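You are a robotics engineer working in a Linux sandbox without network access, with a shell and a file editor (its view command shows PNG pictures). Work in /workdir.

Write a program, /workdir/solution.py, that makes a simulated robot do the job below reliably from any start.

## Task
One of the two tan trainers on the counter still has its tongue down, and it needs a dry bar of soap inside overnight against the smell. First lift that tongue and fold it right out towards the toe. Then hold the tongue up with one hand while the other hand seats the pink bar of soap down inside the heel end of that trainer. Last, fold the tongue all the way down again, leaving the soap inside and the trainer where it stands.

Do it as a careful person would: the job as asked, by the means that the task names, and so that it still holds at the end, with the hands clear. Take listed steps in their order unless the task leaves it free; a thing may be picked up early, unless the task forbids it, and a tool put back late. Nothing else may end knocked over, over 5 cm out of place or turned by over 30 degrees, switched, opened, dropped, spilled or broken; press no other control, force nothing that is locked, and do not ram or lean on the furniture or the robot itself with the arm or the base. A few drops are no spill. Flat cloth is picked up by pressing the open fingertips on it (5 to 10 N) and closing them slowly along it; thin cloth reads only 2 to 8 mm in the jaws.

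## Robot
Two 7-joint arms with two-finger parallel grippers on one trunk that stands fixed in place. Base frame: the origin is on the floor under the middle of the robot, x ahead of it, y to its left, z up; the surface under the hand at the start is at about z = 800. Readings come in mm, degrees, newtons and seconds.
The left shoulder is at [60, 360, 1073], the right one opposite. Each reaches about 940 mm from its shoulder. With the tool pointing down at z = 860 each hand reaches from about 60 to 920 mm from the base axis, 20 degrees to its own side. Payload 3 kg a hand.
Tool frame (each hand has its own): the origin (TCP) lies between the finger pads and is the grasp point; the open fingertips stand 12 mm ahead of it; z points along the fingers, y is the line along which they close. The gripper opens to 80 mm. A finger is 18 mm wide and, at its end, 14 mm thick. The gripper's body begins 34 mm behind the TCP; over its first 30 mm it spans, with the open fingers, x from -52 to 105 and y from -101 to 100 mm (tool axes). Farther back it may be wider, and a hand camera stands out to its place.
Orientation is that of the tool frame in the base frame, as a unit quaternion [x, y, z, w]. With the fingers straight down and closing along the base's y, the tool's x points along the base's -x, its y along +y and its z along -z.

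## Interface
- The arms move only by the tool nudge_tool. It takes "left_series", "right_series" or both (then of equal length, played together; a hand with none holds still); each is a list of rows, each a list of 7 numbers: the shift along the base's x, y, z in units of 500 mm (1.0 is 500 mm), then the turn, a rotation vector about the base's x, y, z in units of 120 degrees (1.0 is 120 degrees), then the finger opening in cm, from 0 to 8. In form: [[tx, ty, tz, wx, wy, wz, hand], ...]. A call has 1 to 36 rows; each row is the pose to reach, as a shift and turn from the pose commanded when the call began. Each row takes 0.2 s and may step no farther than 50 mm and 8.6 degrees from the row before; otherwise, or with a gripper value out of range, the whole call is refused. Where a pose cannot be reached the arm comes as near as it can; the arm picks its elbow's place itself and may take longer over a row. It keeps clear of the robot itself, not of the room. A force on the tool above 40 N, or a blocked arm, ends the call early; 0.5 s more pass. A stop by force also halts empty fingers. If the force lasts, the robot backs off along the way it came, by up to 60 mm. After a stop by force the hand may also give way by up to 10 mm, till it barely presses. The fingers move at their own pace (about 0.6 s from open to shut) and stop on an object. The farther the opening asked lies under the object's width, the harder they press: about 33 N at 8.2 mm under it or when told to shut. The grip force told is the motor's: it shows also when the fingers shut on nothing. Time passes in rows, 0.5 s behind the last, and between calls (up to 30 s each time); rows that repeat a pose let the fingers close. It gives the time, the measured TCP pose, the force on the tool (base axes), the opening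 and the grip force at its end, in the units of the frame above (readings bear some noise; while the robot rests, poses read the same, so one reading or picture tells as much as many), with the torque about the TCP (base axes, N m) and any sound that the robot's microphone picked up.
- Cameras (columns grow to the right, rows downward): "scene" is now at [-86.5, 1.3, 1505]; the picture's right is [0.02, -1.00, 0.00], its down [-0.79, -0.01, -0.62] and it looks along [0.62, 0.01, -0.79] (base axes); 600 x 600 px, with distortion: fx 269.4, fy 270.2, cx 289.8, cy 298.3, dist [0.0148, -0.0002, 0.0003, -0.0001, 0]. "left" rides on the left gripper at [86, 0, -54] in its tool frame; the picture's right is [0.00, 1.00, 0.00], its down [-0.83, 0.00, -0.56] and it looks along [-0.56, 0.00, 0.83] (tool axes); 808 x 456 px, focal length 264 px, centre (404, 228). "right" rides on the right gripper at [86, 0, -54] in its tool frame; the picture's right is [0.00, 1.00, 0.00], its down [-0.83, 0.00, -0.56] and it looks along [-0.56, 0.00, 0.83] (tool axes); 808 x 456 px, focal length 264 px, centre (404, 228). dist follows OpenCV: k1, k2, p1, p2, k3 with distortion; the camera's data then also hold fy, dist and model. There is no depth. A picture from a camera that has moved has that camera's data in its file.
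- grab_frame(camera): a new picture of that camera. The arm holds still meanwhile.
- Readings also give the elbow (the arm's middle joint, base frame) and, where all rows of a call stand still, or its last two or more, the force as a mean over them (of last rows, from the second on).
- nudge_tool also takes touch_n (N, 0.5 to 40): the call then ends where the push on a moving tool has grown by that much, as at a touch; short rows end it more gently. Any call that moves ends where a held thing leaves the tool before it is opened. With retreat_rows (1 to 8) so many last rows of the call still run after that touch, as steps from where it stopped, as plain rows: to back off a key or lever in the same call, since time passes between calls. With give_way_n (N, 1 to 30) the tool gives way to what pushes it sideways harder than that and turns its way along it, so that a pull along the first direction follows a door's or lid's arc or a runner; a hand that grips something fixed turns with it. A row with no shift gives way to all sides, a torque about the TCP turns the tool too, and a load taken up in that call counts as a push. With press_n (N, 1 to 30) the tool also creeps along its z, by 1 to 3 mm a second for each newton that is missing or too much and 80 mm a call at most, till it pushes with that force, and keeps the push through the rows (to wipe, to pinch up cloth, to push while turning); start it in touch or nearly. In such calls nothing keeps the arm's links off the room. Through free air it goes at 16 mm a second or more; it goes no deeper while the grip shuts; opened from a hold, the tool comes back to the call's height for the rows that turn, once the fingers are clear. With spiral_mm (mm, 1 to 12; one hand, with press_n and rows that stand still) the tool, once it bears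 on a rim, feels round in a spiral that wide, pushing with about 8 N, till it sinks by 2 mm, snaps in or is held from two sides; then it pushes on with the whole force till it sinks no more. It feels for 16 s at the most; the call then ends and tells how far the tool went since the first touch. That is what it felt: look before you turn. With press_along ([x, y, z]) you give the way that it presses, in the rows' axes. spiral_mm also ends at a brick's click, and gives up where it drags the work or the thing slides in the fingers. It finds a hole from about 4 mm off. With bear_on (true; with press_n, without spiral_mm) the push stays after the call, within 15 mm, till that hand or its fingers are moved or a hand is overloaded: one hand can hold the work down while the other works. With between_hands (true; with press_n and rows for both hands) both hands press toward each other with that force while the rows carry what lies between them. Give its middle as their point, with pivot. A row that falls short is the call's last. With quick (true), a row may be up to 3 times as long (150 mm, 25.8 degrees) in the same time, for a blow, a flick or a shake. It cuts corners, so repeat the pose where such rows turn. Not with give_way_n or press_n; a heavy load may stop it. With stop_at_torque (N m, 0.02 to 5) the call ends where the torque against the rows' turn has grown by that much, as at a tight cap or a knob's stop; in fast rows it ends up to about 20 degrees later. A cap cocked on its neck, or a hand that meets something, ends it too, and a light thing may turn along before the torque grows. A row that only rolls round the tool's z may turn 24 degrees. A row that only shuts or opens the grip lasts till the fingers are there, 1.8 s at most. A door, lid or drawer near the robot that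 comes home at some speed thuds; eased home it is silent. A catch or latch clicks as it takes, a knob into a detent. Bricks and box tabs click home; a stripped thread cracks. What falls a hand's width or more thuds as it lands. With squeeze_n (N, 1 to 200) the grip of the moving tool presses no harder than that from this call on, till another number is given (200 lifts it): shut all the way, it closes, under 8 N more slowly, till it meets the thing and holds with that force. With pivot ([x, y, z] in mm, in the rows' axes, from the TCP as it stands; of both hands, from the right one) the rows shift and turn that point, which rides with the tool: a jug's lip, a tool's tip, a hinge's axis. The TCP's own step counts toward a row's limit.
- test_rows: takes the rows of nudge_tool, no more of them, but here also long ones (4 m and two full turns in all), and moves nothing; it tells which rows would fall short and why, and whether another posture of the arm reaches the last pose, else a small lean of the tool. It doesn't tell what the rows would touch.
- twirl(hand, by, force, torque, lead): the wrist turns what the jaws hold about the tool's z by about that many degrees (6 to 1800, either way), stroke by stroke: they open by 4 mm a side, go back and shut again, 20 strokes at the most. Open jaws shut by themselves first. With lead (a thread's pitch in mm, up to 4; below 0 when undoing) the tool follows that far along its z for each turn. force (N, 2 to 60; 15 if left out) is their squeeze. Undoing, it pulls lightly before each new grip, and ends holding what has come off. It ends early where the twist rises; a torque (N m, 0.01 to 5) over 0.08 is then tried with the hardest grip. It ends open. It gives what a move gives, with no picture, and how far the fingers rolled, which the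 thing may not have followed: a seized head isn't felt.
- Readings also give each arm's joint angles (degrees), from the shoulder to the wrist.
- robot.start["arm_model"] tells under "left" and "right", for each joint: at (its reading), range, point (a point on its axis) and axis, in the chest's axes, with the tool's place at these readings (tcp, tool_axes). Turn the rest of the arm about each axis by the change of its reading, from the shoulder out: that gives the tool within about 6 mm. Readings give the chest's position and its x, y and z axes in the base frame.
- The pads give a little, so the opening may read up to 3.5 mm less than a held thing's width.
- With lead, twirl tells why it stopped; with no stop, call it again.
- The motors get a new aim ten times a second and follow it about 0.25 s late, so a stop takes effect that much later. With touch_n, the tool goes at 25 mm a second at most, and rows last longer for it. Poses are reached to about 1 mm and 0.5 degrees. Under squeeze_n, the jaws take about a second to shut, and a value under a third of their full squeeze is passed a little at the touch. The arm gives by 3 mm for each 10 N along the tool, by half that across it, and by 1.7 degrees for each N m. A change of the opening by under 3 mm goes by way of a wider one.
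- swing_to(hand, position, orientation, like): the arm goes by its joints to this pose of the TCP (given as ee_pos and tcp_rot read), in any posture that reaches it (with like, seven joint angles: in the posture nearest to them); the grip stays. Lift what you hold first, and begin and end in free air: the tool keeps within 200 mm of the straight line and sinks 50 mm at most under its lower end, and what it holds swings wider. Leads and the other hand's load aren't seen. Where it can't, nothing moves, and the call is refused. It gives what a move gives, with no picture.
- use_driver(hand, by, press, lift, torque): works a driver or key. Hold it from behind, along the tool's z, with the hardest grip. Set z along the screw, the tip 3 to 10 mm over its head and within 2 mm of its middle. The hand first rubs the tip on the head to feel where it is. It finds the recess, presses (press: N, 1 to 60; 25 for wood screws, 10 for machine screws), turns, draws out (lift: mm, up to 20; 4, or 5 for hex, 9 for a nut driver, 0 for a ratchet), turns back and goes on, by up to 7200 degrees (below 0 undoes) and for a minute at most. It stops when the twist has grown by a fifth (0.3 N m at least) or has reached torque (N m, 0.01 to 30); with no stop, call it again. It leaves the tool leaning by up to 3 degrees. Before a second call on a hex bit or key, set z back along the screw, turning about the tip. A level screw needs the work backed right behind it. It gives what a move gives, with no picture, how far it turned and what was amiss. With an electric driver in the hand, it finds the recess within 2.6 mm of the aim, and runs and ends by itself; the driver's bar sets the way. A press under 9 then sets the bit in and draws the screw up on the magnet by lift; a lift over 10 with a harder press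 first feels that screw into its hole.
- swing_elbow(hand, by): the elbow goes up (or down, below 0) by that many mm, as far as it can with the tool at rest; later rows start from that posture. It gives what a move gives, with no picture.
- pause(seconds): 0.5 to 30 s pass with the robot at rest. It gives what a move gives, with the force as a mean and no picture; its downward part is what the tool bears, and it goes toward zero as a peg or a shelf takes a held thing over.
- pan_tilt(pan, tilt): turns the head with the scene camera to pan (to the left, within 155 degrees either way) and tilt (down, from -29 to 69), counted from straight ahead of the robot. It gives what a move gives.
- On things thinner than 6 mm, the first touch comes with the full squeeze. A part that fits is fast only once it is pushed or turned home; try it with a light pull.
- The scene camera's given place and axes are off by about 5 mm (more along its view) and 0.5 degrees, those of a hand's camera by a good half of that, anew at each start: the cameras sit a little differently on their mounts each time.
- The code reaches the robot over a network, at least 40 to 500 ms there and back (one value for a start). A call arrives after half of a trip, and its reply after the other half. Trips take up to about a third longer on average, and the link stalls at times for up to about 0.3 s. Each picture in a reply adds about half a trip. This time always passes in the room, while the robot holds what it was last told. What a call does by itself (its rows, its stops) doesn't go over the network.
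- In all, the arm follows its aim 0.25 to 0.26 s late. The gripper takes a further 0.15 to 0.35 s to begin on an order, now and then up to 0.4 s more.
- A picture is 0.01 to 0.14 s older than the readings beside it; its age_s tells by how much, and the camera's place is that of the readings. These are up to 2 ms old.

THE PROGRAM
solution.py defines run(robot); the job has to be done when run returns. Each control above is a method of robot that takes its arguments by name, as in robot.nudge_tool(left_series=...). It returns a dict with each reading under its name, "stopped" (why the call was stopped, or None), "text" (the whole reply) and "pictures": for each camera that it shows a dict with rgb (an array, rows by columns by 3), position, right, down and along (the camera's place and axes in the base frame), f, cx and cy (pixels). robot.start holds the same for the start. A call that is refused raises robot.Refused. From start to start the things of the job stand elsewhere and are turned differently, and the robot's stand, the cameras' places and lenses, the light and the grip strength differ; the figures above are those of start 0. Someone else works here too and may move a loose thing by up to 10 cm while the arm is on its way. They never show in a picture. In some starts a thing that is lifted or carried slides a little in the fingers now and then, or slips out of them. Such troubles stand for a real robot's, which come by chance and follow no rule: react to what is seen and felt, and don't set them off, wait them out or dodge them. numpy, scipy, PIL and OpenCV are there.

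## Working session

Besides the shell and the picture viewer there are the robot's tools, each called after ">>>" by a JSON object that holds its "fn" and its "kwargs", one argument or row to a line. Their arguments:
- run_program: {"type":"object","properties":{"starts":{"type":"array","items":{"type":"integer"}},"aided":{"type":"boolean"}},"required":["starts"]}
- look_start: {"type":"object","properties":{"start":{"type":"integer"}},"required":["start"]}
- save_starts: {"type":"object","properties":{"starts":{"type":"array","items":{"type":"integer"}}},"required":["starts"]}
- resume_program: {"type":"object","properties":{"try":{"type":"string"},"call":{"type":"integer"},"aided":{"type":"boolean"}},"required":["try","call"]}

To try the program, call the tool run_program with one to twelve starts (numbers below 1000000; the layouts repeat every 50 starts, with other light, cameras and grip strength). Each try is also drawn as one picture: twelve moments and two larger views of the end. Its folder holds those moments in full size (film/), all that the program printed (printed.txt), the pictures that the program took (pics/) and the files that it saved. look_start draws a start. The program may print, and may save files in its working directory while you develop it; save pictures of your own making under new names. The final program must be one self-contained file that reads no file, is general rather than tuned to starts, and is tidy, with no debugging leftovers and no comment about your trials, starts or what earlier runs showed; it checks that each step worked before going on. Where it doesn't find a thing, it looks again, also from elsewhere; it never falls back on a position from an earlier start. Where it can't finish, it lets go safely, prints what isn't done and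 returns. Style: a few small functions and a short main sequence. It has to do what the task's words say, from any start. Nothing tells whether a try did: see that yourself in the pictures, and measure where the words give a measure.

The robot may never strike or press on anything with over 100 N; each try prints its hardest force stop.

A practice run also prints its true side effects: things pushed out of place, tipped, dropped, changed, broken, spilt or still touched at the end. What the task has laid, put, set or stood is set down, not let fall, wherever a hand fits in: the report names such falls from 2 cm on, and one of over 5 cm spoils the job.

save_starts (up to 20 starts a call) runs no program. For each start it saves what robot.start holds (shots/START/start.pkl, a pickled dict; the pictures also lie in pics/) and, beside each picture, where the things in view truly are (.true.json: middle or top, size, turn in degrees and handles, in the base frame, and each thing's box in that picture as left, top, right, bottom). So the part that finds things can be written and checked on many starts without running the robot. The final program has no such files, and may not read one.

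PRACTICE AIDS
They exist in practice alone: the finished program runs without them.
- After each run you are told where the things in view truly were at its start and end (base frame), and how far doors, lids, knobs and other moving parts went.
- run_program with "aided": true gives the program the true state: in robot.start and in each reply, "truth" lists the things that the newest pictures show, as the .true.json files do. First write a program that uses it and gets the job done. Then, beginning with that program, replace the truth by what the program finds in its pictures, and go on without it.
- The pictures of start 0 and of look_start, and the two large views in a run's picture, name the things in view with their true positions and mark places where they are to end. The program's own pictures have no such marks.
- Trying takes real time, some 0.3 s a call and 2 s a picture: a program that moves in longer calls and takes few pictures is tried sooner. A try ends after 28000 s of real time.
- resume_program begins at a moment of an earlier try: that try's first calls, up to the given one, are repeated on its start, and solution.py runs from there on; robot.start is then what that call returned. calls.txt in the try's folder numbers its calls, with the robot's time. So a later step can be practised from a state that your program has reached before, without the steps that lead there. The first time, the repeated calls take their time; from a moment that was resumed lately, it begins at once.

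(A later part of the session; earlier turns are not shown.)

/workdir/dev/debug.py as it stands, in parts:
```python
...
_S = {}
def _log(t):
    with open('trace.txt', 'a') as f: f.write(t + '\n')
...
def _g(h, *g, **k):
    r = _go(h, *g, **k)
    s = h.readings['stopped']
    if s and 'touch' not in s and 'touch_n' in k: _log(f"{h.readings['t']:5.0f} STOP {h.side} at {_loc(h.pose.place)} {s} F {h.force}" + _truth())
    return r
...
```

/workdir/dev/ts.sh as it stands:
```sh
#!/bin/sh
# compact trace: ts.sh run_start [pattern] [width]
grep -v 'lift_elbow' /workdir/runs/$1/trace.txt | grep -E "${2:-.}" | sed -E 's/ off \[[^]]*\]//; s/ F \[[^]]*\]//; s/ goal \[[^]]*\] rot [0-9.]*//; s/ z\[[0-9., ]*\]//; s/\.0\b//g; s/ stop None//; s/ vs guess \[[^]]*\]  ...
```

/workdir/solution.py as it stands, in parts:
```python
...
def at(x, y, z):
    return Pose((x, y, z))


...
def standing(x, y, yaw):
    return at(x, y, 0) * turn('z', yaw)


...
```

```bash
cd /workdir; dev/ts.sh 044_start64 . 150 | sed -n '10,75p'; grep -h -E 'STOP|RAISED' runs/044_*/trace.txt | cut -c1-200; for s in 54 55 56 57 59 61 62 63 65; do dev/ts.sh 044_start$s 'lower_soap|lay_flat|close_tongue' 110 | tr '\n' ';'; echo; done
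```

```text
 68 feel left True at [-331,-216,820] w 80 | soap [-348,-197,815] y135 t0 tongue 151 [-0,-0]
 72 grip left soap width -> 52
 72 pick_soap done | soap [-347,-195,815] y136 t3 tongue 151 [-0,-0]
 80 fit_soap [-365,-163,986] yaw 32 misfit 1 | soap [-367,-164,988] y-147 t46 tongue 151 [-0,-0]
 86 feel right True at [-364,-175,998] w 45 | soap [-367,-164,988] y-147 t46 tongue 151 [-0,-0]
 89 grip right soap thickness -> 28
 95 shows_lettering True | soap [-367,-164,988] y-147 t46 tongue 151 [-0,-0]
 95 hand_over done | soap [-367,-164,988] y-147 t46 tongue 151 [-0,-0]
 98 fit_trainer [759,74,0] yaw 8 angle 151 | soap [-367,-164,988] y-147 t46 tongue 151 [-0,-0]
 108 feel left True at [86,2,911] w 80 | soap [-367,-164,988] y-147 t46 tongue 151 [-0,-0]
 112 grip left tongue -> 65
 112 hold_tongue done | soap [-366,-164,988] y-147 t46 tongue 151 [-1,0]
 116 fit_soap [-142,8,594] yaw -27 misfit 9 | soap [-243,-64,815] y-167 t169 tongue 151 [-1,1]
 lower_soap RAISED Failed the right hand has lost its grip
 120 go left False at [86,2,911] w 80 stop stopped in row 1 (right hand): the held thing left the tool | soap [-243,-64,815] y-167 t169 tongue 151 [-1
 141 let_go done | soap [-243,-64,815] y-167 t169 tongue 151 [-1,1]
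 145 fit_trainer [758,76,0] yaw 9 angle 151 | soap [-243,-64,815] y-167 t169 tongue 151 [-0,-0]
 145 soap_in_trainer None | soap [-243,-64,815] y-167 t169 tongue 151 [-0,-0]
 154 fit_soap [-242,-65,815] yaw -167 misfit 0 | soap [-243,-64,815] y-167 t169 tongue 151 [-0,-0]
 154 pick_grip None for [529,-25,815] yaw -166
 154 fit_soap [-242,-65,815] yaw -167 misfit 0 | soap [-243,-64,815] y-167 t169 tongue 151 [-0,-0]
 161 fit_soap [-243,-63,815] yaw 13 misfit 0 | soap [-243,-64,815] y-167 t169 tongue 151 [-0,-0]
 168 STOP right at [-247,-65,844] stopped in row 14 (right hand): the force on the tool changed by as much as was asked; the commanded pose now lies o
 171 STOP right at [-247,-65,844] stopped in row 2 (right hand): the force on the tool changed by as much as was asked; the commanded pose now lies on
 172 feel right False at [-247,-65,844] w 12 | soap [-242,-64,815] y-167 t174 tongue 151 [-0,-0]
 177 go right True at [-367,-158,843] w 12 | soap [-358,-153,815] y-157 t177 tongue 151 [-0,-0]
 185 drag_soap done | soap [-358,-154,815] y-157 t180 tongue 151 [-0,-0]
 185 fit_soap [-357,-156,815] yaw -158 misfit 0 | soap [-358,-154,815] y-157 t180 tongue 151 [-0,-0]
 191 fit_soap [-356,-154,815] yaw 23 misfit 0 | soap [-358,-154,815] y-157 t180 tongue 151 [-0,-0]
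 198 feel left True at [-330,-147,816] w 80 | soap [-358,-154,815] y-157 t180 tongue 151 [-0,-0]
 202 grip left soap width -> 52
 202 pick_soap done | soap [-358,-154,815] y-158 t180 tongue 151 [-0,-0]
 208 fit_soap [-368,-159,992] yaw 30 misfit 1 | soap [-370,-160,993] y-148 t138 tongue 151 [-0,-0]
 215 feel right True at [-364,-168,1000] w 45 | soap [-370,-160,993] y-148 t138 tongue 151 [-0,-0]
 218 grip right soap thickness -> 28
 224 shows_lettering False | soap [-369,-160,992] y-148 t136 tongue 151 [-0,-0]
 224 hand_over done | soap [-369,-160,992] y-148 t136 tongue 151 [-0,-0]
 227 fit_trainer [758,76,0] yaw 8 angle 152 | soap [-369,-161,992] y-148 t136 tongue 151 [-0,-0]
 237 feel left True at [88,2,911] w 79 | soap [-369,-161,992] y-148 t136 tongue 151 [-0,-0]
 241 grip left tongue -> 65
 241 hold_tongue done | soap [-369,-161,992] y-148 t136 tongue 152 [-0,0]
 244 fit_soap [-152,-117,960] yaw 15 misfit 1 | soap [-155,-117,965] y-164 t106 tongue 152 [-0,0]
 250 feel right True at [-139,-6,950] w 27 | soap [-144,-3,932] y-170 t91 tongue 152 [-0,0]
 256 STOP right at [-140,0,887] stopped in row 19 (right hand): the force on the tool changed by as much as was asked; the commanded pose now lies on 
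 257 feel right False at [-141,-0,888] w 27 | soap [-146,1,870] y-169 t90 tongue 152 [-0,0]
 262 lower_soap done | soap [-150,3,865] y-171 t85 tongue 152 [-0,-0]
 267 STOP right at [-142,-2,906] stopped in row 6 (right hand): the force on the tool changed by as much as was asked; the commanded pose now lies on 
 269 STOP right at [-142,-2,906] stopped in row 2 (right hand): the force on the tool changed by as much as was asked; the commanded pose now lies on 
 270 feel right False at [-142,-2,906] w 4 | soap [-148,3,864] y-171 t84 tongue 152 [-0,0]
 275 STOP right at [-142,-19,904] stopped in row 6 (right hand): the force on the tool changed by as much as was asked; the commanded pose now lies on
 277 STOP right at [-142,-19,904] stopped in row 2 (right hand): the force on the tool changed by as much as was asked; the commanded pose now lies on
 278 feel right False at [-142,-19,904] w 4 | soap [-148,3,864] y-171 t84 tongue 152 [-0,0]
 285 go right True at [-140,12,906] w 5 | soap [-147,10,865] y-159 t68 tongue 152 [-0,0]
 290 STOP right at [-136,3,905] stopped in row 6 (right hand): the force on the tool changed by as much as was asked; the commanded pose now lies on t
 293 STOP right at [-136,3,905] stopped in row 2 (right hand): the force on the tool changed by as much as was asked; the commanded pose now lies on t
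 294 feel right False at [-137,3,906] w 4 | soap [-146,10,865] y-159 t68 tongue 152 [-0,0]
 297 go right True at [-145,-4,906] w 4 | soap [-153,6,865] y-160 t73 tongue 152 [-0,0]
 303 STOP right at [-141,-2,906] stopped in row 6 (right hand): the force on the tool changed by as much as was asked; the commanded pose now lies on 
 305 STOP right at [-141,-2,906] stopped in row 2 (right hand): the force on the tool changed by as much as was asked; the commanded pose now lies on 
 306 feel right False at [-141,-2,906] w 4 | soap [-150,2,864] y-159 t85 tongue 152 [-0,0]
 311 STOP right at [-143,-17,905] stopped in row 6 (right hand): the force on the tool changed by as much as was asked; the commanded pose now lies on
 313 STOP right at [-142,-17,905] stopped in row 2 (right hand): the force on the tool changed by as much as was asked; the commanded pose now lies on
 314 feel right False at [-143,-17,905] w 4 | soap [-149,1,864] y-159 t86 tongue 152 [-0,0]
 320 go right True at [-140,13,900] w 4 | soap [-144,5,858] y-163 t32 tongue 152 [-0,0]
 327 STOP right at [-137,6,880] stopped in row 12 (right hand): the force on the tool changed by as much as was asked; the commanded pose now lies on 
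 329 STOP right at [-136,6,880] stopped in row 2 (right hand): the force on the tool changed by as much as was asked; the commanded pose now lies on t
  123 STOP right at [-140.3, -0.8, 889.8] stopped in row 17 (right hand): the force on the tool changed by as much as was asked; the commanded pose now lies on the row's line, as far along as the tool
  125 STOP right at [-140.1, -0.7, 889.3] stopped in row 2 (right hand): the force on the tool changed by as much as was asked; the commanded pose now lies on the row's line, as far along as the tool 
  136 STOP right at [-142.2, -3.1, 906.7] stopped in row 7 (right hand): the force on the tool changed by as much as was asked; the commanded pose now lies on the row's line, as far along as the tool 
  138 STOP right at [-141.9, -3.1, 906.3] stopped in row 2 (right hand): the force on the tool changed by as much as was asked; the commanded pose now lies on the row's line, as far along as the tool 
  143 STOP right at [-141.4, 11.2, 907.7] stopped in row 6 (right hand): the force on the tool changed by as much as was asked; the commanded pose now lies on the row's line, as far along as the tool 
  157 STOP right at [-136.4, -7.4, 880.3] stopped in row 13 (right hand): the force on the tool changed by as much as was asked; the commanded pose now lies on the row's line, as far along as the tool
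  159 STOP right at [-137.3, -7.7, 880.2] stopped in row 2 (right hand): the force on the tool changed by as much as was asked; the commanded pose now lies on the row's line, as far along as the tool 
  171 STOP right at [-141.5, 0.2, 880.9] stopped in row 13 (right hand): the force on the tool changed by as much as was asked; the commanded pose now lies on the row's line, as far along as the tool 
  173 STOP right at [-142.0, -0.0, 880.8] stopped in row 2 (right hand): the force on the tool changed by as much as was asked; the commanded pose now lies on the row's line, as far along as the tool 
  236 STOP left at [-84.6, 1.1, 926.8] stopped in row 10 (left hand): the force on the tool changed by as much as was asked; the commanded pose now lies on the row's line, as far along as the tool got
  238 STOP left at [-84.6, 1.0, 926.7] stopped in row 2 (left hand): the force on the tool changed by as much as was asked; the commanded pose now lies on the row's line, as far along as the tool got 
  116 STOP right at [-141.3, -1.4, 891.6] stopped in row 17 (right hand): the force on the tool changed by as much as was asked; the commanded pose now lies on the row's line, as far along as the tool
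  118 STOP right at [-141.0, -2.0, 891.4] stopped in row 2 (right hand): the force on the tool changed by as much as was asked; the commanded pose now lies on the row's line, as far along as the tool 
  127 STOP right at [-141.4, -3.5, 906.4] stopped in row 6 (right hand): the force on the tool changed by as much as was asked; the commanded pose now lies on the row's line, as far along as the tool 
  129 STOP right at [-141.8, -3.4, 906.4] stopped in row 2 (right hand): the force on the tool changed by as much as was asked; the commanded pose now lies on the row's line, as far along as the tool 
  134 STOP right at [-142.7, 11.0, 908.3] stopped in row 5 (right hand): the force on the tool changed by as much as was asked; the commanded pose now lies on the row's line, as far along as the tool 
  136 STOP right at [-142.6, 10.9, 908.2] stopped in row 2 (right hand): the force on the tool changed by as much as was asked; the commanded pose now lies on the row's line, as far along as the tool 
  150 STOP right at [-136.9, -7.5, 879.9] stopped in row 13 (right hand): the force on the tool changed by as much as was asked; the commanded pose now lies on the row's line, as far along as the tool
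  152 STOP right at [-136.6, -7.2, 879.9] stopped in row 2 (right hand): the force on the tool changed by as much as was asked; the commanded pose now lies on the row's line, as far along as the tool 
  162 STOP right at [-142.5, -0.5, 880.6] stopped in row 13 (right hand): the force on the tool changed by as much as was asked; the commanded pose now lies on the row's line, as far along as the tool
  165 STOP right at [-143.2, 0.1, 881.1] stopped in row 2 (right hand): the force on the tool changed by as much as was asked; the commanded pose now lies on the row's line, as far along as the tool g
  229 STOP left at [-85.4, 1.2, 926.7] stopped in row 10 (left hand): the force on the tool changed by as much as was asked; the commanded pose now lies on the row's line, as far along as the tool got
  231 STOP left at [-85.5, 1.0, 926.7] stopped in row 2 (left hand): the force on the tool changed by as much as was asked; the commanded pose now lies on the row's line, as far along as the tool got 
  117 STOP right at [-141.8, -1.2, 890.8] stopped in row 17 (right hand): the force on the tool changed by as much as was asked; the commanded pose now lies on the row's line, as far along as the tool
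  119 STOP right at [-141.5, -1.1, 890.4] stopped in row 2 (right hand): the force on the tool changed by as much as was asked; the commanded pose now lies on the row's line, as far along as the tool 
  129 STOP right at [-142.5, -2.0, 907.0] stopped in row 6 (right hand): the force on the tool changed by as much as was asked; the commanded pose now lies on the row's line, as far along as the tool 
  131 STOP right at [-142.1, -1.8, 906.9] stopped in row 2 (right hand): the force on the tool changed by as much as was asked; the commanded pose now lies on the row's line, as far along as the tool 
  136 STOP right at [-141.7, 12.1, 908.4] stopped in row 6 (right hand): the force on the tool changed by as much as was asked; the commanded pose now lies on the row's line, as far along as the tool 
  138 STOP right at [-141.6, 12.1, 908.4] stopped in row 2 (right hand): the force on the tool changed by as much as was asked; the commanded pose now lies on the row's line, as far along as the tool 
  151 STOP right at [-136.5, -6.9, 880.6] stopped in row 13 (right hand): the force on the tool changed by as much as was asked; the commanded pose now lies on the row's line, as far along as the tool
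  153 STOP right at [-136.7, -6.5, 880.0] stopped in row 3 (right hand): the force on the tool changed by as much as was asked; the commanded pose now lies on the row's line, as far along as the tool 
  164 STOP right at [-141.5, -0.5, 881.3] stopped in row 13 (right hand): the force on the tool changed by as much as was asked; the commanded pose now lies on the row's line, as far along as the tool
  166 STOP right at [-141.6, -0.3, 881.1] stopped in row 2 (right hand): the force on the tool changed by as much as was asked; the commanded pose now lies on the row's line, as far along as the tool 
  226 STOP left at [-84.1, 1.4, 926.7] stopped in row 10 (left hand): the force on the tool changed by as much as was asked; the commanded pose now lies on the row's line, as far along as the tool got
  228 STOP left at [-84.3, 1.0, 926.8] stopped in row 2 (left hand): the force on the tool changed by as much as was asked; the commanded pose now lies on the row's line, as far along as the tool got 
  117 STOP right at [-142.2, 0.1, 888.0] stopped in row 18 (right hand): the force on the tool changed by as much as was asked; the commanded pose now lies on the row's line, as far along as the tool 
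  119 STOP right at [-141.6, -0.1, 887.5] stopped in row 3 (right hand): the force on the tool changed by as much as was asked; the commanded pose now lies on the row's line, as far along as the tool 
  129 STOP right at [-142.3, -3.0, 907.0] stopped in row 6 (right hand): the force on the tool changed by as much as was asked; the commanded pose now lies on the row's line, as far along as the tool 
  131 STOP right at [-142.6, -2.8, 906.6] stopped in row 2 (right hand): the force on the tool changed by as much as was asked; the commanded pose now lies on the row's line, as far along as the tool 
  136 STOP right at [-141.4, 11.4, 908.2] stopped in row 6 (right hand): the force on the tool changed by as much as was asked; the commanded pose now lies on the row's line, as far along as the tool 
  138 STOP right at [-141.3, 12.1, 907.9] stopped in row 2 (right hand): the force on the tool changed by as much as was asked; the commanded pose now lies on the row's line, as far along as the tool 
  152 STOP right at [-136.4, -7.1, 880.3] stopped in row 13 (right hand): the force on the tool changed by as much as was asked; the commanded pose now lies on the row's line, as far along as the tool
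  154 STOP right at [-136.7, -7.1, 880.2] stopped in row 2 (right hand): the force on the tool changed by as much as was asked; the commanded pose now lies on the row's line, as far along as the tool 
< truncated lines 110-126 >
...n the row's line, as far along as the tool
  145 STOP right at [-142.0, -1.1, 889.8] stopped in row 3 (right hand): the force on the tool changed by as much as was asked; the commanded pose now lies on the row's line, as far along as the tool 
  157 STOP right at [-141.4, -3.6, 906.5] stopped in row 6 (right hand): the force on the tool changed by as much as was asked; the commanded pose now lies on the row's line, as far along as the tool 
  160 STOP right at [-141.0, -3.3, 906.0] stopped in row 3 (right hand): the force on the tool changed by as much as was asked; the commanded pose now lies on the row's line, as far along as the tool 
  166 STOP right at [-142.7, 12.1, 908.4] stopped in row 5 (right hand): the force on the tool changed by as much as was asked; the commanded pose now lies on the row's line, as far along as the tool 
  169 STOP right at [-142.4, 12.0, 908.2] stopped in row 2 (right hand): the force on the tool changed by as much as was asked; the commanded pose now lies on the row's line, as far along as the tool 
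  184 STOP right at [-137.0, -7.5, 880.8] stopped in row 13 (right hand): the force on the tool changed by as much as was asked; the commanded pose now lies on the row's line, as far along as the tool
  187 STOP right at [-136.6, -6.9, 880.0] stopped in row 3 (right hand): the force on the tool changed by as much as was asked; the commanded pose now lies on the row's line, as far along as the tool 
  200 STOP right at [-140.8, -1.1, 880.8] stopped in row 13 (right hand): the force on the tool changed by as much as was asked; the commanded pose now lies on the row's line, as far along as the tool
  203 STOP right at [-140.8, -0.8, 880.7] stopped in row 2 (right hand): the force on the tool changed by as much as was asked; the commanded pose now lies on the row's line, as far along as the tool 
  279 STOP left at [-85.6, -0.1, 926.9] stopped in row 9 (left hand): the force on the tool changed by as much as was asked; the commanded pose now lies on the row's line, as far along as the tool got
  282 STOP left at [-85.1, -0.5, 926.9] stopped in row 2 (left hand): the force on the tool changed by as much as was asked; the commanded pose now lies on the row's line, as far along as the tool got
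  137 STOP right at [-139.2, -1.2, 891.2] stopped in row 17 (right hand): the force on the tool changed by as much as was asked; the commanded pose now lies on the row's line, as far along as the tool
  140 STOP right at [-139.4, -1.2, 891.1] stopped in row 2 (right hand): the force on the tool changed by as much as was asked; the commanded pose now lies on the row's line, as far along as the tool 
  151 STOP right at [-142.0, -3.3, 906.4] stopped in row 7 (right hand): the force on the tool changed by as much as was asked; the commanded pose now lies on the row's line, as far along as the tool 
  154 STOP right at [-142.4, -3.7, 906.4] stopped in row 2 (right hand): the force on the tool changed by as much as was asked; the commanded pose now lies on the row's line, as far along as the tool 
  160 STOP right at [-142.1, 10.2, 908.3] stopped in row 6 (right hand): the force on the tool changed by as much as was asked; the commanded pose now lies on the row's line, as far along as the tool 
  162 STOP right at [-141.5, 11.1, 908.2] stopped in row 2 (right hand): the force on the tool changed by as much as was asked; the commanded pose now lies on the row's line, as far along as the tool 
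  177 STOP right at [-138.3, -5.7, 881.9] stopped in row 12 (right hand): the force on the tool changed by as much as was asked; the commanded pose now lies on the row's line, as far along as the tool
  180 STOP right at [-138.3, -5.8, 881.0] stopped in row 3 (right hand): the force on the tool changed by as much as was asked; the commanded pose now lies on the row's line, as far along as the tool 
  192 STOP right at [-142.0, -0.2, 881.2] stopped in row 13 (right hand): the force on the tool changed by as much as was asked; the commanded pose now lies on the row's line, as far along as the tool
  194 STOP right at [-142.8, 0.0, 881.5] stopped in row 2 (right hand): the force on the tool changed by as much as was asked; the commanded pose now lies on the row's line, as far along as the tool g
  266 STOP left at [-84.4, -0.2, 926.5] stopped in row 10 (left hand): the force on the tool changed by as much as was asked; the commanded pose now lies on the row's line, as far along as the tool go
  268 STOP left at [-84.5, -0.3, 926.6] stopped in row 2 (left hand): the force on the tool changed by as much as was asked; the commanded pose now lies on the row's line, as far along as the tool got
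  hand_over RAISED Failed stopped in row 7 (left hand): the held thing left the tool; the commanded pose is now the measured one
  156 STOP right at [-141.2, -0.2, 890.7] stopped in row 17 (right hand): the force on the tool changed by as much as was asked; the commanded pose now lies on the row's line, as far along as the tool
  159 STOP right at [-141.1, -0.3, 890.7] stopped in row 2 (right hand): the force on the tool changed by as much as was asked; the commanded pose now lies on the row's line, as far along as the tool 
  168 STOP right at [-141.2, -2.9, 906.4] stopped in row 7 (right hand): the force on the tool changed by as much as was asked; the commanded pose now lies on the row's line, as far along as the tool 
  170 STOP right at [-142.1, -3.4, 906.1] stopped in row 2 (right hand): the force on the tool changed by as much as was asked; the commanded pose now lies on the row's line, as far along as the tool 
  176 STOP right at [-141.4, 10.7, 908.1] stopped in row 5 (right hand): the force on the tool changed by as much as was asked; the commanded pose now lies on the row's line, as far along as the tool 
  178 STOP right at [-142.0, 11.5, 908.3] stopped in row 2 (right hand): the force on the tool changed by as much as was asked; the commanded pose now lies on the row's line, as far along as the tool 
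  191 STOP right at [-137.1, -7.1, 880.0] stopped in row 13 (right hand): the force on the tool changed by as much as was asked; the commanded pose now lies on the row's line, as far along as the tool
  202 STOP right at [-141.5, -0.9, 880.6] stopped in row 13 (right hand): the force on the tool changed by as much as was asked; the commanded pose now lies on the row's line, as far along as the tool
  204 STOP right at [-141.8, -1.2, 880.5] stopped in row 2 (right hand): the force on the tool changed by as much as was asked; the commanded pose now lies on the row's line, as far along as the tool 
  264 STOP left at [-83.6, 0.3, 926.9] stopped in row 8 (left hand): the force on the tool changed by as much as was asked; the commanded pose now lies on the row's line, as far along as the tool got 
  266 STOP left at [-83.6, 0.2, 926.9] stopped in row 2 (left hand): the force on the tool changed by as much as was asked; the commanded pose now lies on the row's line, as far along as the tool got 
  lower_soap RAISED Failed the right hand has lost its grip
  168 STOP right at [-247.6, -65.0, 844.6] stopped in row 14 (right hand): the force on the tool changed by as much as was asked; the commanded pose now lies on the row's line, as far along as the too
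  171 STOP right at [-247.6, -65.0, 844.5] stopped in row 2 (right hand): the force on the tool changed by as much as was asked; the commanded pose now lies on the row's line, as far along as the tool
  256 STOP right at [-140.8, 0.3, 887.6] stopped in row 19 (right hand): the force on the tool changed by as much as was asked; the commanded pose now lies on the row's line, as far along as the tool 
  267 STOP right at [-142.3, -2.5, 906.2] stopped in row 6 (right hand): the force on the tool changed by as much as was asked; the commanded pose now lies on the row's line, as far along as the tool 
  269 STOP right at [-142.1, -2.5, 906.0] stopped in row 2 (right hand): the force on the tool changed by as much as was asked; the commanded pose now lies on the row's line, as far along as the tool 
  275 STOP right at [-142.4, -19.2, 904.3] stopped in row 6 (right hand): the force on the tool changed by as much as was asked; the commanded pose now lies on the row's line, as far along as the tool
  277 STOP right at [-142.2, -19.3, 904.3] stopped in row 2 (right hand): the force on the tool changed by as much as was asked; the commanded pose now lies on the row's line, as far along as the tool
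  290 STOP right at [-136.8, 3.0, 905.8] stopped in row 6 (right hand): the force on the tool changed by as much as was asked; the commanded pose now lies on the row's line, as far along as the tool g
  293 STOP right at [-136.7, 3.1, 905.8] stopped in row 2 (right hand): the force on the tool changed by as much as was asked; the commanded pose now lies on the row's line, as far along as the tool g
  303 STOP right at [-141.3, -2.5, 906.6] stopped in row 6 (right hand): the force on the tool changed by as much as was asked; the commanded pose now lies on the row's line, as far along as the tool 
  305 STOP right at [-141.0, -2.6, 906.5] stopped in row 2 (right hand): the force on the tool changed by as much as was asked; the commanded pose now lies on the row's line, as far along as the tool 
  311 STOP right at [-143.0, -17.8, 905.1] stopped in row 6 (right hand): the force on the tool changed by as much as was asked; the commanded pose now lies on the row's line, as far along as the tool
  313 STOP right at [-142.5, -17.5, 905.0] stopped in row 2 (right hand): the force on the tool changed by as much as was asked; the commanded pose now lies on the row's line, as far along as the tool
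  327 STOP right at [-137.1, 6.3, 880.8] stopped in row 12 (right hand): the force on the tool changed by as much as was asked; the commanded pose now lies on the row's line, as far along as the tool 
  329 STOP right at [-136.2, 6.3, 880.8] stopped in row 2 (right hand): the force on the tool changed by as much as was asked; the commanded pose now lies on the row's line, as far along as the tool g
  341 STOP right at [-142.6, -0.9, 880.9] stopped in row 13 (right hand): the force on the tool changed by as much as was asked; the commanded pose now lies on the row's line, as far along as the tool
  411 STOP left at [-82.5, -0.8, 926.6] stopped in row 9 (left hand): the force on the tool changed by as much as was asked; the commanded pose now lies on the row's line, as far along as the tool got
  413 STOP left at [-82.4, -0.9, 926.5] stopped in row 2 (left hand): the force on the tool changed by as much as was asked; the commanded pose now lies on the row's line, as far along as the tool got
  142 STOP right at [-141.2, -0.6, 890.6] stopped in row 17 (right hand): the force on the tool changed by as much as was asked; the commanded pose now lies on the row's line, as far along as the tool
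  145 STOP right at [-141.2, -0.7, 890.6] stopped in row 2 (right hand): the force on the tool changed by as much as was asked; the commanded pose now lies on the row's line, as far along as the tool 
  157 STOP right at [-141.4, -3.3, 905.9] stopped in row 7 (right hand): the force on the tool changed by as much as was asked; the commanded pose now lies on the row's line, as far along as the tool 
  159 STOP right at [-141.3, -3.1, 905.9] stopped in row 2 (right hand): the force on the tool changed by as much as was asked; the commanded pose now lies on the row's line, as far along as the tool 
  166 STOP right at [-142.1, 12.5, 908.4] stopped in row 5 (right hand): the force on the tool changed by as much as was asked; the commanded pose now lies on the row's line, as far along as the tool 
  168 STOP right at [-142.2, 11.4, 908.3] stopped in row 2 (right hand): the force on the tool changed by as much as was asked; the commanded pose now lies on the row's line, as far along as the tool 
  184 STOP right at [-137.5, -7.0, 880.5] stopped in row 13 (right hand): the force on the tool changed by as much as was asked; the commanded pose now lies on the row's line, as far along as the tool
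  186 STOP right at [-137.8, -7.2, 880.5] stopped in row 2 (right hand): the force on the tool changed by as much as was asked; the commanded pose now lies on the row's line, as far along as the tool 
  199 STOP right at [-142.3, 0.3, 881.2] stopped in row 12 (right hand): the force on the tool changed by as much as was asked; the commanded pose now lies on the row's line, as far along as the tool 
  202 STOP right at [-142.4, 0.3, 881.2] stopped in row 2 (right hand): the force on the tool changed by as much as was asked; the commanded pose now lies on the row's line, as far along as the tool g
  275 STOP left at [-84.9, -0.2, 926.5] stopped in row 9 (left hand): the force on the tool changed by as much as was asked; the commanded pose now lies on the row's line, as far along as the tool got
  278 STOP left at [-85.2, 0.7, 926.6] stopped in row 2 (left hand): the force on the tool changed by as much as was asked; the commanded pose now lies on the row's line, as far along as the tool got 
 131 lower_soap done | soap [-146,1,864] y9 t84 tongue 152 [-1,-0]; 174 lay_flat done | soap [-146,-3,851] y2 t8 tongue 152 [-1,-0]; 242 close_tongue done | soap [-145,-2,851] y3 t6 tongue -0 [-0,-0];
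 123 lower_soap done | soap [-145,1,864] y9 t84 tongue 152 [-1,-0]; 166 lay_flat done | soap [-140,-2,851] y1 t8 tongue 152 [-1,-0]; 234 close_tongue done | soap [-140,-1,851] y2 t7 tongue -0 [-0,0];
 125 lower_soap done | soap [-147,-0,865] y8 t84 tongue 152 [-0,-0]; 167 lay_flat done | soap [-143,-3,851] y-2 t7 tongue 151 [-0,-0]; 232 close_tongue done | soap [-142,-3,851] y-1 t6 tongue -0 [-0,0];
 125 lower_soap done | soap [-149,2,865] y-174 t95 tongue 152 [-0,-0]; 168 lay_flat done | soap [-149,-6,851] y-179 t5 tongue 151 [-0,-0]; 234 close_tongue done | soap [-149,-5,851] y-179 t5 tongue -0 [-0,0];
 122 lower_soap done | soap [-149,2,865] y-171 t95 tongue 151 [-0,-0]; 165 lay_flat done | soap [-149,-6,851] y180 t5 tongue 151 [-0,0]; 231 close_tongue done | soap [-148,-5,851] y180 t5 tongue -0 [-0,0];
 152 lower_soap done | soap [-147,3,865] y9 t84 tongue 151 [0,0]; 205 lay_flat done | soap [-141,-3,851] y-1 t7 tongue 151 [0,0]; 286 close_tongue done | soap [-140,-3,850] y1 t5 tongue -0 [0,0];
 146 lower_soap done | soap [-147,2,864] y-170 t95 tongue 153 [-0,0]; 196 lay_flat done | soap [-141,-7,850] y-179 t5 tongue 153 [-0,0]; 272 close_tongue done | soap [-140,-6,851] y-179 t5 tongue -0 [-0,-0];
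 164 lower_soap done | soap [-148,3,864] y8 t84 tongue 152 [-0,0]; 205 lay_flat done | soap [-141,-2,851] y-1 t7 tongue 152 [-0,0]; 270 close_tongue done | soap [-141,-1,851] y-1 t5 tongue -0 [-0,0];
 151 lower_soap done | soap [-148,3,864] y-173 t96 tongue 152 [-1,-0]; 203 lay_flat done | soap [-147,-6,851] y180 t5 tongue 152 [-1,0]; 282 close_tongue done | soap [-146,-4,851] y179 t5 tongue -0 [-0,0];
```

View /workdir/runs/044_start64/film.png

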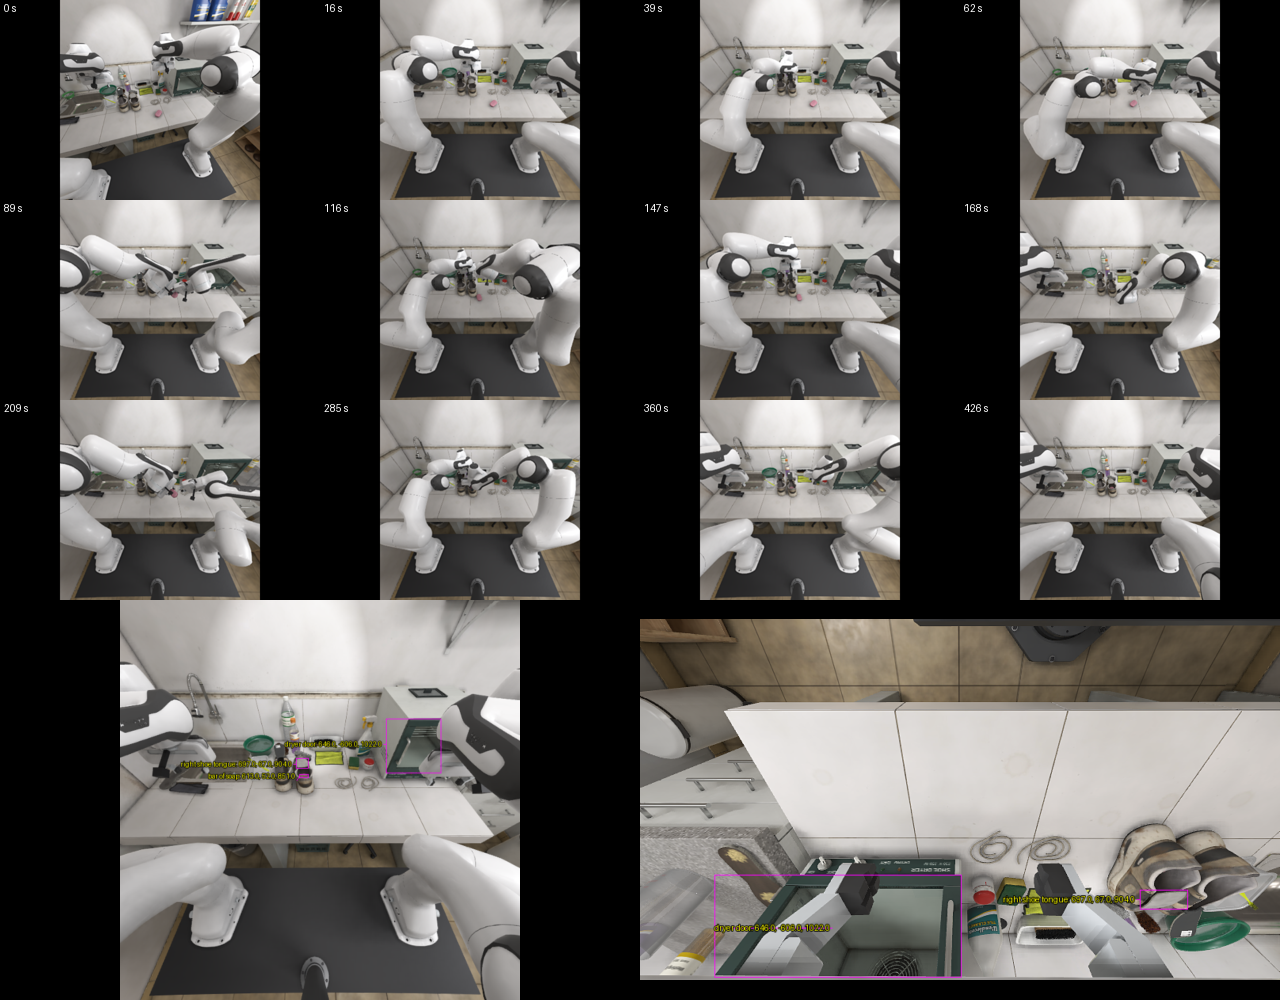

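```bash
cd /workdir && sed -i "s/if s and 'touch' not in s and 'touch_n' in k/if s and 'as much as was asked' not in s and 'touch_n' in k/" dev/debug.py; grep -h STOP runs/044_*/trace.txt | grep -v 'as much as' | cut -c1-200; for d in runs/041_* runs/044_*; do echo -n "${d#runs/} "; grep -m1 fit_trainer $d/trace.txt | sed -E 's/.*soap (\[[^]]*\]) y([-0-9]*).*/\1 \2/' | tr -d '\n'; echo -n ' -> '; grep -m1 'pick_soap done' $d/trace.txt | sed -E 's/.*soap (\[[^]]*\]) y([-0-9]*).*/\1 \2/' | tr -d '\n'; echo " nfit $(grep -c fit_trainer $d/trace.txt) none $(grep -c 'fit_trainer None' $d/trace.txt)"; done
```

```text
041_start52 [-284.5, -209.7, 815.0] -67 -> [-288.3, -156.0, 815.0] -70 nfit 9 none 0
041_start58 [-297.7, -243.5, 815.0] -104 -> [-295.5, -247.0, 815.0] -106 nfit 9 none 0
041_start67 [-361.9, -92.7, 815.0] 79 -> [-364.0, -87.4, 815.0] 79 nfit 9 none 0
041_start73 [-275.1, -249.8, 815.0] 122 -> [-286.6, -148.9, 815.0] 120 nfit 9 none 0
041_start81 [-327.6, -158.1, 815.0] -100 -> [-328.2, -163.9, 815.0] -100 nfit 9 none 0
041_start83 [-284.6, -155.4, 815.0] 112 -> [-285.6, -152.9, 815.0] 112 nfit 8 none 0
041_start92 [-271.6, -196.1, 815.0] 129 -> [-282.9, -153.5, 815.0] 110 nfit 12 none 0
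041_start95 [-323.4, -165.2, 815.0] 69 -> [-324.4, -167.5, 815.0] 70 nfit 9 none 0
044_start54 [-344.4, -107.2, 815.0] -32 -> [-345.5, -107.5, 815.0] -32 nfit 9 none 0
044_start55 [-360.0, -151.1, 815.0] -62 -> [-358.7, -150.0, 815.0] -61 nfit 8 none 0
044_start56 [-258.5, -170.9, 815.0] 14 -> [-258.3, -174.6, 815.0] 13 nfit 9 none 0
044_start57 [-296.0, -146.2, 815.0] 156 -> [-300.5, -142.3, 815.0] 158 nfit 9 none 0
044_start59 [-313.1, -125.6, 815.0] -136 -> [-315.6, -124.8, 815.0] -136 nfit 8 none 0
044_start61 [-357.2, -147.2, 815.0] -45 -> [-357.3, -149.7, 815.0] -46 nfit 8 none 0
044_start62 [-357.4, -103.4, 815.0] -147 -> [-356.6, -100.7, 815.0] -149 nfit 9 none 0
044_start63 [-313.0, -192.3, 815.0] -49 -> [-315.1, -193.3, 815.0] -49 nfit 9 none 0
044_start64 [-348.3, -197.7, 815.0] 135 -> [-347.1, -195.5, 815.0] 136 nfit 10 none 0
044_start65 [-338.2, -122.8, 815.0] -125 -> [-339.6, -122.6, 815.0] -125 nfit 9 none 0
```

```bash
cd /workdir && cat > dev/mover.py <<'EOF'

# ---- emulated mover: falsify what was seen just before acting on it
_rng = None; _done = set()
def _off(tag, size):
    global _rng
    if _rng is None: _rng = np.random.default_rng(int(abs(_S['readings']['right_ee_pos'][0] * 1000 + _S['readings']['t'] * 100)))
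    a = _rng.uniform(0, 6.28); r = _rng.uniform(*size); y = _rng.uniform(-12, 12)
    _log(f"MOVER {tag} {r * np.cos(a):.0f} {r * np.sin(a):.0f} {y:.0f}")
    return standing(r * np.cos(a), r * np.sin(a), y)
def _shift(shoe, o): return shoe * at(-70, 0, 0) * o * at(70, 0, 0)
_find = find_trainer
def find_trainer(p): return _shift(_find(p), _off('far', (70, 95)))
_fold = fold_tongue
def fold_tongue(left, shoe, angle, *stops):
    if stops not in _done:
        _done.add(stops); shoe = _shift(shoe, _off(f'fold{stops}', (15, 70)))
    return _fold(left, shoe, angle, *stops)
_soc = soap_on_counter
def soap_on_counter(p):
    s = _soc(p)
    if s and 'soap' not in _done and np.linalg.norm(p.camera.place - s.place) < 260:
        _done.add('soap'); s = s * _off('soap', (10, 20))
    return s
EOF
cat src/*.py dev/debug.py dev/mover.py > solution.py
```

```text
(no output)
```

>>> {"fn": "run_program", "kwargs": {
  "starts": [66,68,69,70],
  "aided": true
}}

```text
start 66: the program ran to its end; ended at 300 s after 186 calls; force stops 0; side effects: none; picture: runs/045_start66/film.png
truly, at the start (base frame, mm): right shoe tongue middle [702.0, 64.0, 904.0], turned to -0.0 degrees (shut 0.0, open 160.0); bar of soap middle [433.0, -129.0, 815.0], turned -6.0 degrees; inside of the right trainer top [695.0, 61.0, 836.0], turned 8.0 degrees; toothbrush middle [738.0, 338.0, 863.0], turned 51.0 degrees; left tan trainer middle [711.0, 192.0, 861.0], turned 10.0 degrees; clear plastic box middle [747.0, 336.0, 830.0], turned -78.0 degrees; left shoe tongue middle [836.0, 214.0, 892.0], turned to 159.7 degrees (shut 0.0, open 160.0); clear lid middle [746.0, 341.0, 802.0], turned -78.0 degrees; right tan trainer middle [694.0, 63.0, 861.0], turned 8.0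 degrees; shoelace middle [633.0, -191.0, 802.0]; bottle cap middle [954.0, 126.0, 1028.0], turned -140.0 degrees; tile cleaner bottle trigger middle [897.0, -306.0, 1025.0], turned to -0.0 degrees (shut 0.0, open 20.0); shoelace middle [632.0, -336.0, 802.0]
truly, at the end (base frame, mm): right shoe tongue middle [708.0, 66.0, 904.0], turned to -0.0 degrees (shut 0.0, open 160.0); bar of soap middle [636.0, 62.0, 850.0], turned -8.0 degrees; inside of the right trainer top [701.0, 63.0, 836.0], turned 3.0 degrees; dryer door middle [646.0, -606.0, 1022.0], turned to 0.0 degrees (shut 0.0, open 115.0)
truly, parts that move: right shoe tongue turns from 0 (shut) to 160 (open) degrees: -0 at the start, -0 to 160 on the way, -0 at the end; left shoe tongue turns from 0 (shut) to 160 (open) degrees: 159.7 at the start, 159.7 to 159.7 on the way, 159.7 at the end; tile cleaner bottle trigger turns from 0 (shut) to 20 (open) degrees: -0 at the start, -0 to -0 on the way, -0 at the end; dryer door turns from 0 (shut) to 115 (open) degrees: 0 at the start, 0 to 0 on the way, 0 at the end; dial turns from 0 (shut) to 355 (open) degrees: 0 at the start, 0 to 0 on the way, 0 at the end
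Done: the soap lies in the heel and the tongue is down.

start 68: the program ran to its end; ended at 336 s after 199 calls; force stops 1, the hardest at 40 N; side effects: none; picture: runs/045_start68/film.png
truly, at the start (base frame, mm): right shoe tongue middle [652.0, 65.0, 904.0], turned to -0.0 degrees (shut 0.0, open 160.0); bar of soap middle [416.0, -193.0, 815.0], turned -165.0 degrees; inside of the right trainer top [645.0, 61.0, 836.0], turned 8.0 degrees; toothbrush middle [688.0, 338.0, 863.0], turned 51.0 degrees; left shoe tongue middle [786.0, 214.0, 892.0], turned to 159.7 degrees (shut 0.0, open 160.0); left tan trainer middle [661.0, 192.0, 861.0], turned 10.0 degrees; bottle cap middle [904.0, 126.0, 1028.0], turned -140.0 degrees; clear plastic box middle [697.0, 337.0, 830.0], turned -78.0 degrees; clear lid middle [696.0, 341.0, 802.0], turned -78.0 degrees; right tan trainer middle [644.0, 63.0, 861.0], turned 8.0 degrees; shoelace middle [583.0, -191.0, 802.0]; bottle cap middle [992.0, 167.0, 1118.0], turned -125.0 degrees; tile cleaner bottle trigger middle [847.0, -306.0, 1025.0], turned to -0.0 degrees (shut 0.0, open 20.0); shoe soap bottle middle [904.0, 126.0, 916.0], turned -140.0 degrees; shoelace middle [582.0, -335.0, 802.0]; spray head middle [819.0, 633.0, 1105.0], turned to 0.0 degrees (shut -25.0, open 30.0)
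truly, at the end (base frame, mm): right shoe tongue middle [649.0, 64.0, 904.0], turned to -0.0 degrees (shut 0.0, open 160.0); bar of soap middle [560.0, 46.0, 851.0], turned 179.0 degrees; inside of the right trainer top [642.0, 61.0, 836.0], turned 8.0 degrees; dryer door middle [596.0, -606.0, 1022.0], turned to 0.0 degrees (shut 0.0, open 115.0); toothbrush middle [688.0, 338.0, 863.0], turned 51.0 degrees; shoelace middle [582.0, -335.0, 802.0]
truly, parts that move: right shoe tongue turns from 0 (shut) to 160 (open) degrees: -0 at the start, -0 to 158.3 on the way, -0 at the end; left shoe tongue turns from 0 (shut) to 160 (open) degrees: 159.7 at the start, 159.7 to 159.7 on the way, 159.7 at the end; tile cleaner bottle trigger turns from 0 (shut) to 20 (open) degrees: -0 at the start, -0 to -0 on the way, -0 at the end; spray head turns from -25 (shut) to 30 (open) degrees: 0 at the start, 0 to 0 on the way, 0 at the end; dial turns from 0 (shut) to 355 (open) degrees: 0 at the start, 0 to 0 on the way, 0 at the end; dryer door turns from 0 (shut) to 115 (open) degrees: 0 at the start, 0 to 0 on the way, 0 at the end
Done: the soap lies in the heel and the tongue is down.

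start 69: the program ran to its end; ended at 298 s after 182 calls; force stops 1, the hardest at 40 N; side effects: none; picture: runs/045_start69/film.png
truly, at the start (base frame, mm): right shoe tongue middle [652.0, 114.0, 904.0], turned to -0.0 degrees (shut 0.0, open 160.0); bar of soap middle [417.0, -76.0, 815.0], turned 51.0 degrees; inside of the right trainer top [645.0, 111.0, 836.0], turned 8.0 degrees; toothbrush middle [688.0, 388.0, 863.0], turned 51.0 degrees; left shoe tongue middle [786.0, 264.0, 892.0], turned to 159.7 degrees (shut 0.0, open 160.0); clear plastic box middle [697.0, 386.0, 830.0], turned -78.0 degrees; left tan trainer middle [661.0, 242.0, 861.0], turned 10.0 degrees; clear lid middle [696.0, 391.0, 802.0], turned -78.0 degrees; spray switch middle [799.0, 687.0, 1125.0], turned to -0.0 degrees (shut 0.0, open 22.0); spray head middle [819.0, 683.0, 1105.0], turned to 0.0 degrees (shut -25.0, open 30.0); bottle cap middle [904.0, 176.0, 1028.0], turned -140.0 degrees; tile cleaner bottle trigger middle [847.0, -256.0, 1025.0], turned to -0.0 degrees (shut 0.0, open 20.0); shoelace middle [583.0, -141.0, 802.0]; right tan trainer middle [644.0, 113.0, 861.0], turned 8.0 degrees; bottle cap middle [992.0, 217.0, 1118.0], turned -125.0 degrees; shoelace middle [582.0, -286.0, 802.0]
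truly, at the end (base frame, mm): right shoe tongue middle [651.0, 116.0, 904.0], turned to -0.0 degrees (shut 0.0, open 160.0); bar of soap middle [573.0, 99.0, 850.0], turned 0.0 degrees; inside of the right trainer top [644.0, 112.0, 836.0], turned 10.0 degrees; dryer door middle [596.0, -556.0, 1022.0], turned to 0.0 degrees (shut 0.0, open 115.0); toothbrush middle [688.0, 388.0, 863.0], turned 51.0 degrees; left tan trainer middle [661.0, 242.0, 861.0], turned 10.0 degrees; clear plastic box middle [697.0, 386.0, 830.0], turned -78.0 degrees
truly, parts that move: right shoe tongue turns from 0 (shut) to 160 (open) degrees: -0 at the start, -0 to 160 on the way, -0 at the end; left shoe tongue turns from 0 (shut) to 160 (open) degrees: 159.7 at the start, 159.7 to 159.7 on the way, 159.7 at the end; spray switch turns from 0 (shut) to 22 (open) degrees: -0 at the start, -0 to -0 on the way, -0 at the end; spray head turns from -25 (shut) to 30 (open) degrees: 0 at the start, 0 to 0 on the way, 0 at the end; tile cleaner bottle trigger turns from 0 (shut) to 20 (open) degrees: -0 at the start, -0 to -0 on the way, -0 at the end; dial turns from 0 (shut) to 355 (open) degrees: 0 at the start, 0 to 0 on the way, 0 at the end; dryer door turns from 0 (shut) to 115 (open) degrees: 0 at the start, 0 to 0 on the way, 0 at the end
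Done: the soap lies in the heel and the tongue is down.

start 70: the program ran to its end; ended at 387 s after 259 calls; force stops 0; side effects: none; picture: runs/045_start70/film.png
truly, at the start (base frame, mm): right shoe tongue middle [702.0, 64.0, 904.0], turned to -0.0 degrees (shut 0.0, open 160.0); bar of soap middle [489.0, -174.0, 815.0], turned 7.0 degrees; inside of the right trainer top [695.0, 61.0, 836.0], turned 8.0 degrees; left tan trainer middle [711.0, 192.0, 861.0], turned 10.0 degrees; toothbrush middle [738.0, 338.0, 863.0], turned 51.0 degrees; tile cleaner bottle trigger middle [897.0, -306.0, 1025.0], turned to -0.0 degrees (shut 0.0, open 20.0); dryer door middle [646.0, -606.0, 1022.0], turned to 0.0 degrees (shut 0.0, open 115.0); clear plastic box middle [747.0, 336.0, 830.0], turned -78.0 degrees; shoelace middle [633.0, -191.0, 802.0]; right tan trainer middle [694.0, 63.0, 861.0], turned 8.0 degrees; shoelace middle [632.0, -336.0, 802.0]; left shoe tongue middle [836.0, 214.0, 892.0], turned to 159.7 degrees (shut 0.0, open 160.0); clear lid middle [746.0, 341.0, 802.0], turned -78.0 degrees; dial middle [770.0, -350.0, 848.0], turned to 0.0 degrees (shut 0.0, open 355.0)
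truly, at the end (base frame, mm): right shoe tongue middle [703.0, 66.0, 904.0], turned to -0.0 degrees (shut 0.0, open 160.0); bar of soap middle [619.0, 53.0, 851.0], turned -165.0 degrees; inside of the right trainer top [696.0, 63.0, 836.0], turned 8.0 degrees; dryer door middle [646.0, -606.0, 1022.0], turned to 0.0 degrees (shut 0.0, open 115.0)
truly, parts that move: right shoe tongue turns from 0 (shut) to 160 (open) degrees: -0 at the start, -0 to 160 on the way, -0 at the end; tile cleaner bottle trigger turns from 0 (shut) to 20 (open) degrees: -0 at the start, -0 to -0 on the way, -0 at the end; dryer door turns from 0 (shut) to 115 (open) degrees: 0 at the start, 0 to 0 on the way, 0 at the end; left shoe tongue turns from 0 (shut) to 160 (open) degrees: 159.7 at the start, 159.7 to 159.7 on the way, 159.7 at the end; dial turns from 0 (shut) to 355 (open) degrees: 0 at the start, 0 to 0 on the way, 0 at the end
Looking at the soap again: stopped in row 10 (left hand): the held thing left the tool; the commanded pose is now the measured one.
Looking at the soap again: stopped in row 10 (left hand): the held thing left the tool; the commanded pose is now the measured one.
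Looking at the soap again: stopped in row 10 (left hand): the held thing left the tool; the commanded pose is now the measured one.
Done: the soap lies in the heel and the tongue is down.
```

```bash
cd /workdir; for s in 68 69; do echo "== $s"; dev/ts.sh 045_start$s 'MOVER|STOP|RAISED|go [a-z]* False|grip left|feel left' 140; done; echo == 70; dev/ts.sh 045_start70 'MOVER|STOP|RAISED|go [a-z]* False|grip left soap|pick_soap|feel left' 140
```

```text
== 68
MOVER far -64 -55 -6
MOVER fold(159,151) 23 3 -8
 29 feel left False at [-65,6,923] w 79 | soap [-327,-223,815] y-165 t0 tongue -0 [0,-0]
 44 feel left True at [-86,0,911] w 79 | soap [-327,-223,815] y-165 t0 tongue -0 [0,0]
 48 grip left tongue -> 68
MOVER soap 19 -3 10
 91 feel left True at [-284,-215,820] w 79 | soap [-328,-223,815] y-165 t0 tongue 151 [0,-0]
 94 grip left soap width -> 0
 108 feel left True at [-315,-231,820] w 79 | soap [-339,-225,815] y172 t0 tongue 151 [0,-0]
 112 grip left soap width -> 52
 149 feel left True at [86,0,910] w 79 | soap [-316,-171,988] y-147 t44 tongue 151 [0,-0]
 153 grip left tongue -> 65
 174 go right False at [-141,-0,888] w 30 stop stopped in row 1 (right hand): the force on the tool passed its limit at 40 N (the readings a
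MOVER fold(0,) 46 -48 -7
 266 feel left True at [130,-65,912] w 79 | soap [-148,-6,851] y179 t5 tongue 152 [0,-0]
 274 grip left tongue -> 0
 293 feel left True at [90,-0,913] w 79 | soap [-148,-6,851] y179 t5 tongue 152 [0,-0]
 297 grip left tongue -> 66
 324 feel left False at [-85,-0,926] w 12 | soap [-149,-6,851] y179 t5 tongue -0 [-0,-0]
== 69
MOVER far -53 -50 10
MOVER fold(159,151) 29 -58 4
 29 feel left False at [-59,-59,925] w 80 | soap [-319,-155,815] y51 t0 tongue -0 [-0,-0]
 42 feel left True at [-87,0,914] w 80 | soap [-319,-155,815] y51 t0 tongue -0 [-1,-0]
 46 grip left tongue -> 67
MOVER soap 10 -4 -3
 85 feel left True at [-290,-132,819] w 79 | soap [-321,-153,815] y51 t0 tongue 152 [-0,-1]
 89 grip left soap width -> 50
 122 feel left True at [89,0,910] w 80 | soap [-332,-172,988] y32 t38 tongue 152 [-1,-1]
 127 grip left tongue -> 65
 177 STOP right at [-136,-7,880] stopped in row 13 (right hand): the force on the tool passed its limit at 40 N (the readings are from after
MOVER fold(0,) 40 -5 9
 234 feel left True at [125,19,909] w 79 | soap [-141,-3,851] y-2 t6 tongue 153 [-1,-1]
 242 grip left tongue -> 0
 258 feel left True at [86,-0,911] w 79 | soap [-141,-3,851] y-2 t6 tongue 153 [-1,-1]
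 262 grip left tongue -> 66
 288 feel left False at [-85,-0,926] w 11 | soap [-140,-3,850] y0 t5 tongue -0 [-1,-1]
== 70
MOVER far 71 -10 -9
MOVER fold(159,151) -10 -15 10
 28 feel left False at [-97,-18,925] w 80 | soap [-302,-206,815] y7 t0 tongue -0 [0,0]
 41 feel left True at [-86,0,914] w 80 | soap [-303,-206,815] y7 t0 tongue -0 [-0,0]
MOVER soap 1 16 5
 82 feel left True at [-275,-192,819] w 79 | soap [-306,-205,815] y16 t0 tongue 151 [-0,-0]
 85 grip left soap width -> 50
 85 pick_soap done | soap [-311,-199,815] y22 t2 tongue 151 [-0,-0]
 88 go left False at [-283,-188,956] w 0 stop stopped in row 10 (left hand): the held thing left the tool | soap [-285,-197,815] y9 t0 tongu
 hand_over RAISED Failed stopped in row 10 (left hand): the held thing left the tool
 120 feel left True at [-259,-196,818] w 79 | soap [-286,-197,815] y9 t0 tongue 151 [-0,-0]
 124 grip left soap width -> 52
 124 pick_soap done | soap [-286,-197,815] y9 t1 tongue 151 [-0,-0]
 126 go left False at [-278,-187,960] w 0 stop stopped in row 10 (left hand): the held thing left the tool | soap [-285,-197,815] y8 t0 tong
 hand_over RAISED Failed stopped in row 10 (left hand): the held thing left the tool
 158 feel left True at [-258,-195,819] w 80 | soap [-284,-197,815] y8 t0 tongue 151 [-0,-0]
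 162 grip left soap width -> 52
 162 pick_soap done | soap [-284,-196,815] y10 t0 tongue 151 [-0,-0]
 164 go left False at [-274,-188,960] w 0 stop stopped in row 10 (left hand): the held thing left the tool | soap [-290,-191,815] y-170 t169
 hand_over RAISED Failed stopped in row 10 (left hand): the held thing left the tool
 198 feel left True at [-264,-190,817] w 79 | soap [-290,-191,815] y-170 t169 tongue 151 [-0,-0]
 201 grip left soap width -> 52
 201 pick_soap done | soap [-291,-192,815] y-170 t169 tongue 151 [-0,-0]
 232 feel left True at [87,0,911] w 80 | soap [-365,-166,990] y-147 t128 tongue 151 [-0,-0]
MOVER fold(0,) 13 -25 3
 336 feel left False at [98,-17,915] w 79 | soap [-144,-2,851] y-165 t5 tongue 160 [-0,-0]
 351 feel left True at [89,0,899] w 79 | soap [-143,-2,851] y-165 t5 tongue 160 [0,-0]
 378 feel left False at [-84,-1,927] w 12 | soap [-143,-2,851] y-165 t5 tongue -0 [0,1]
```

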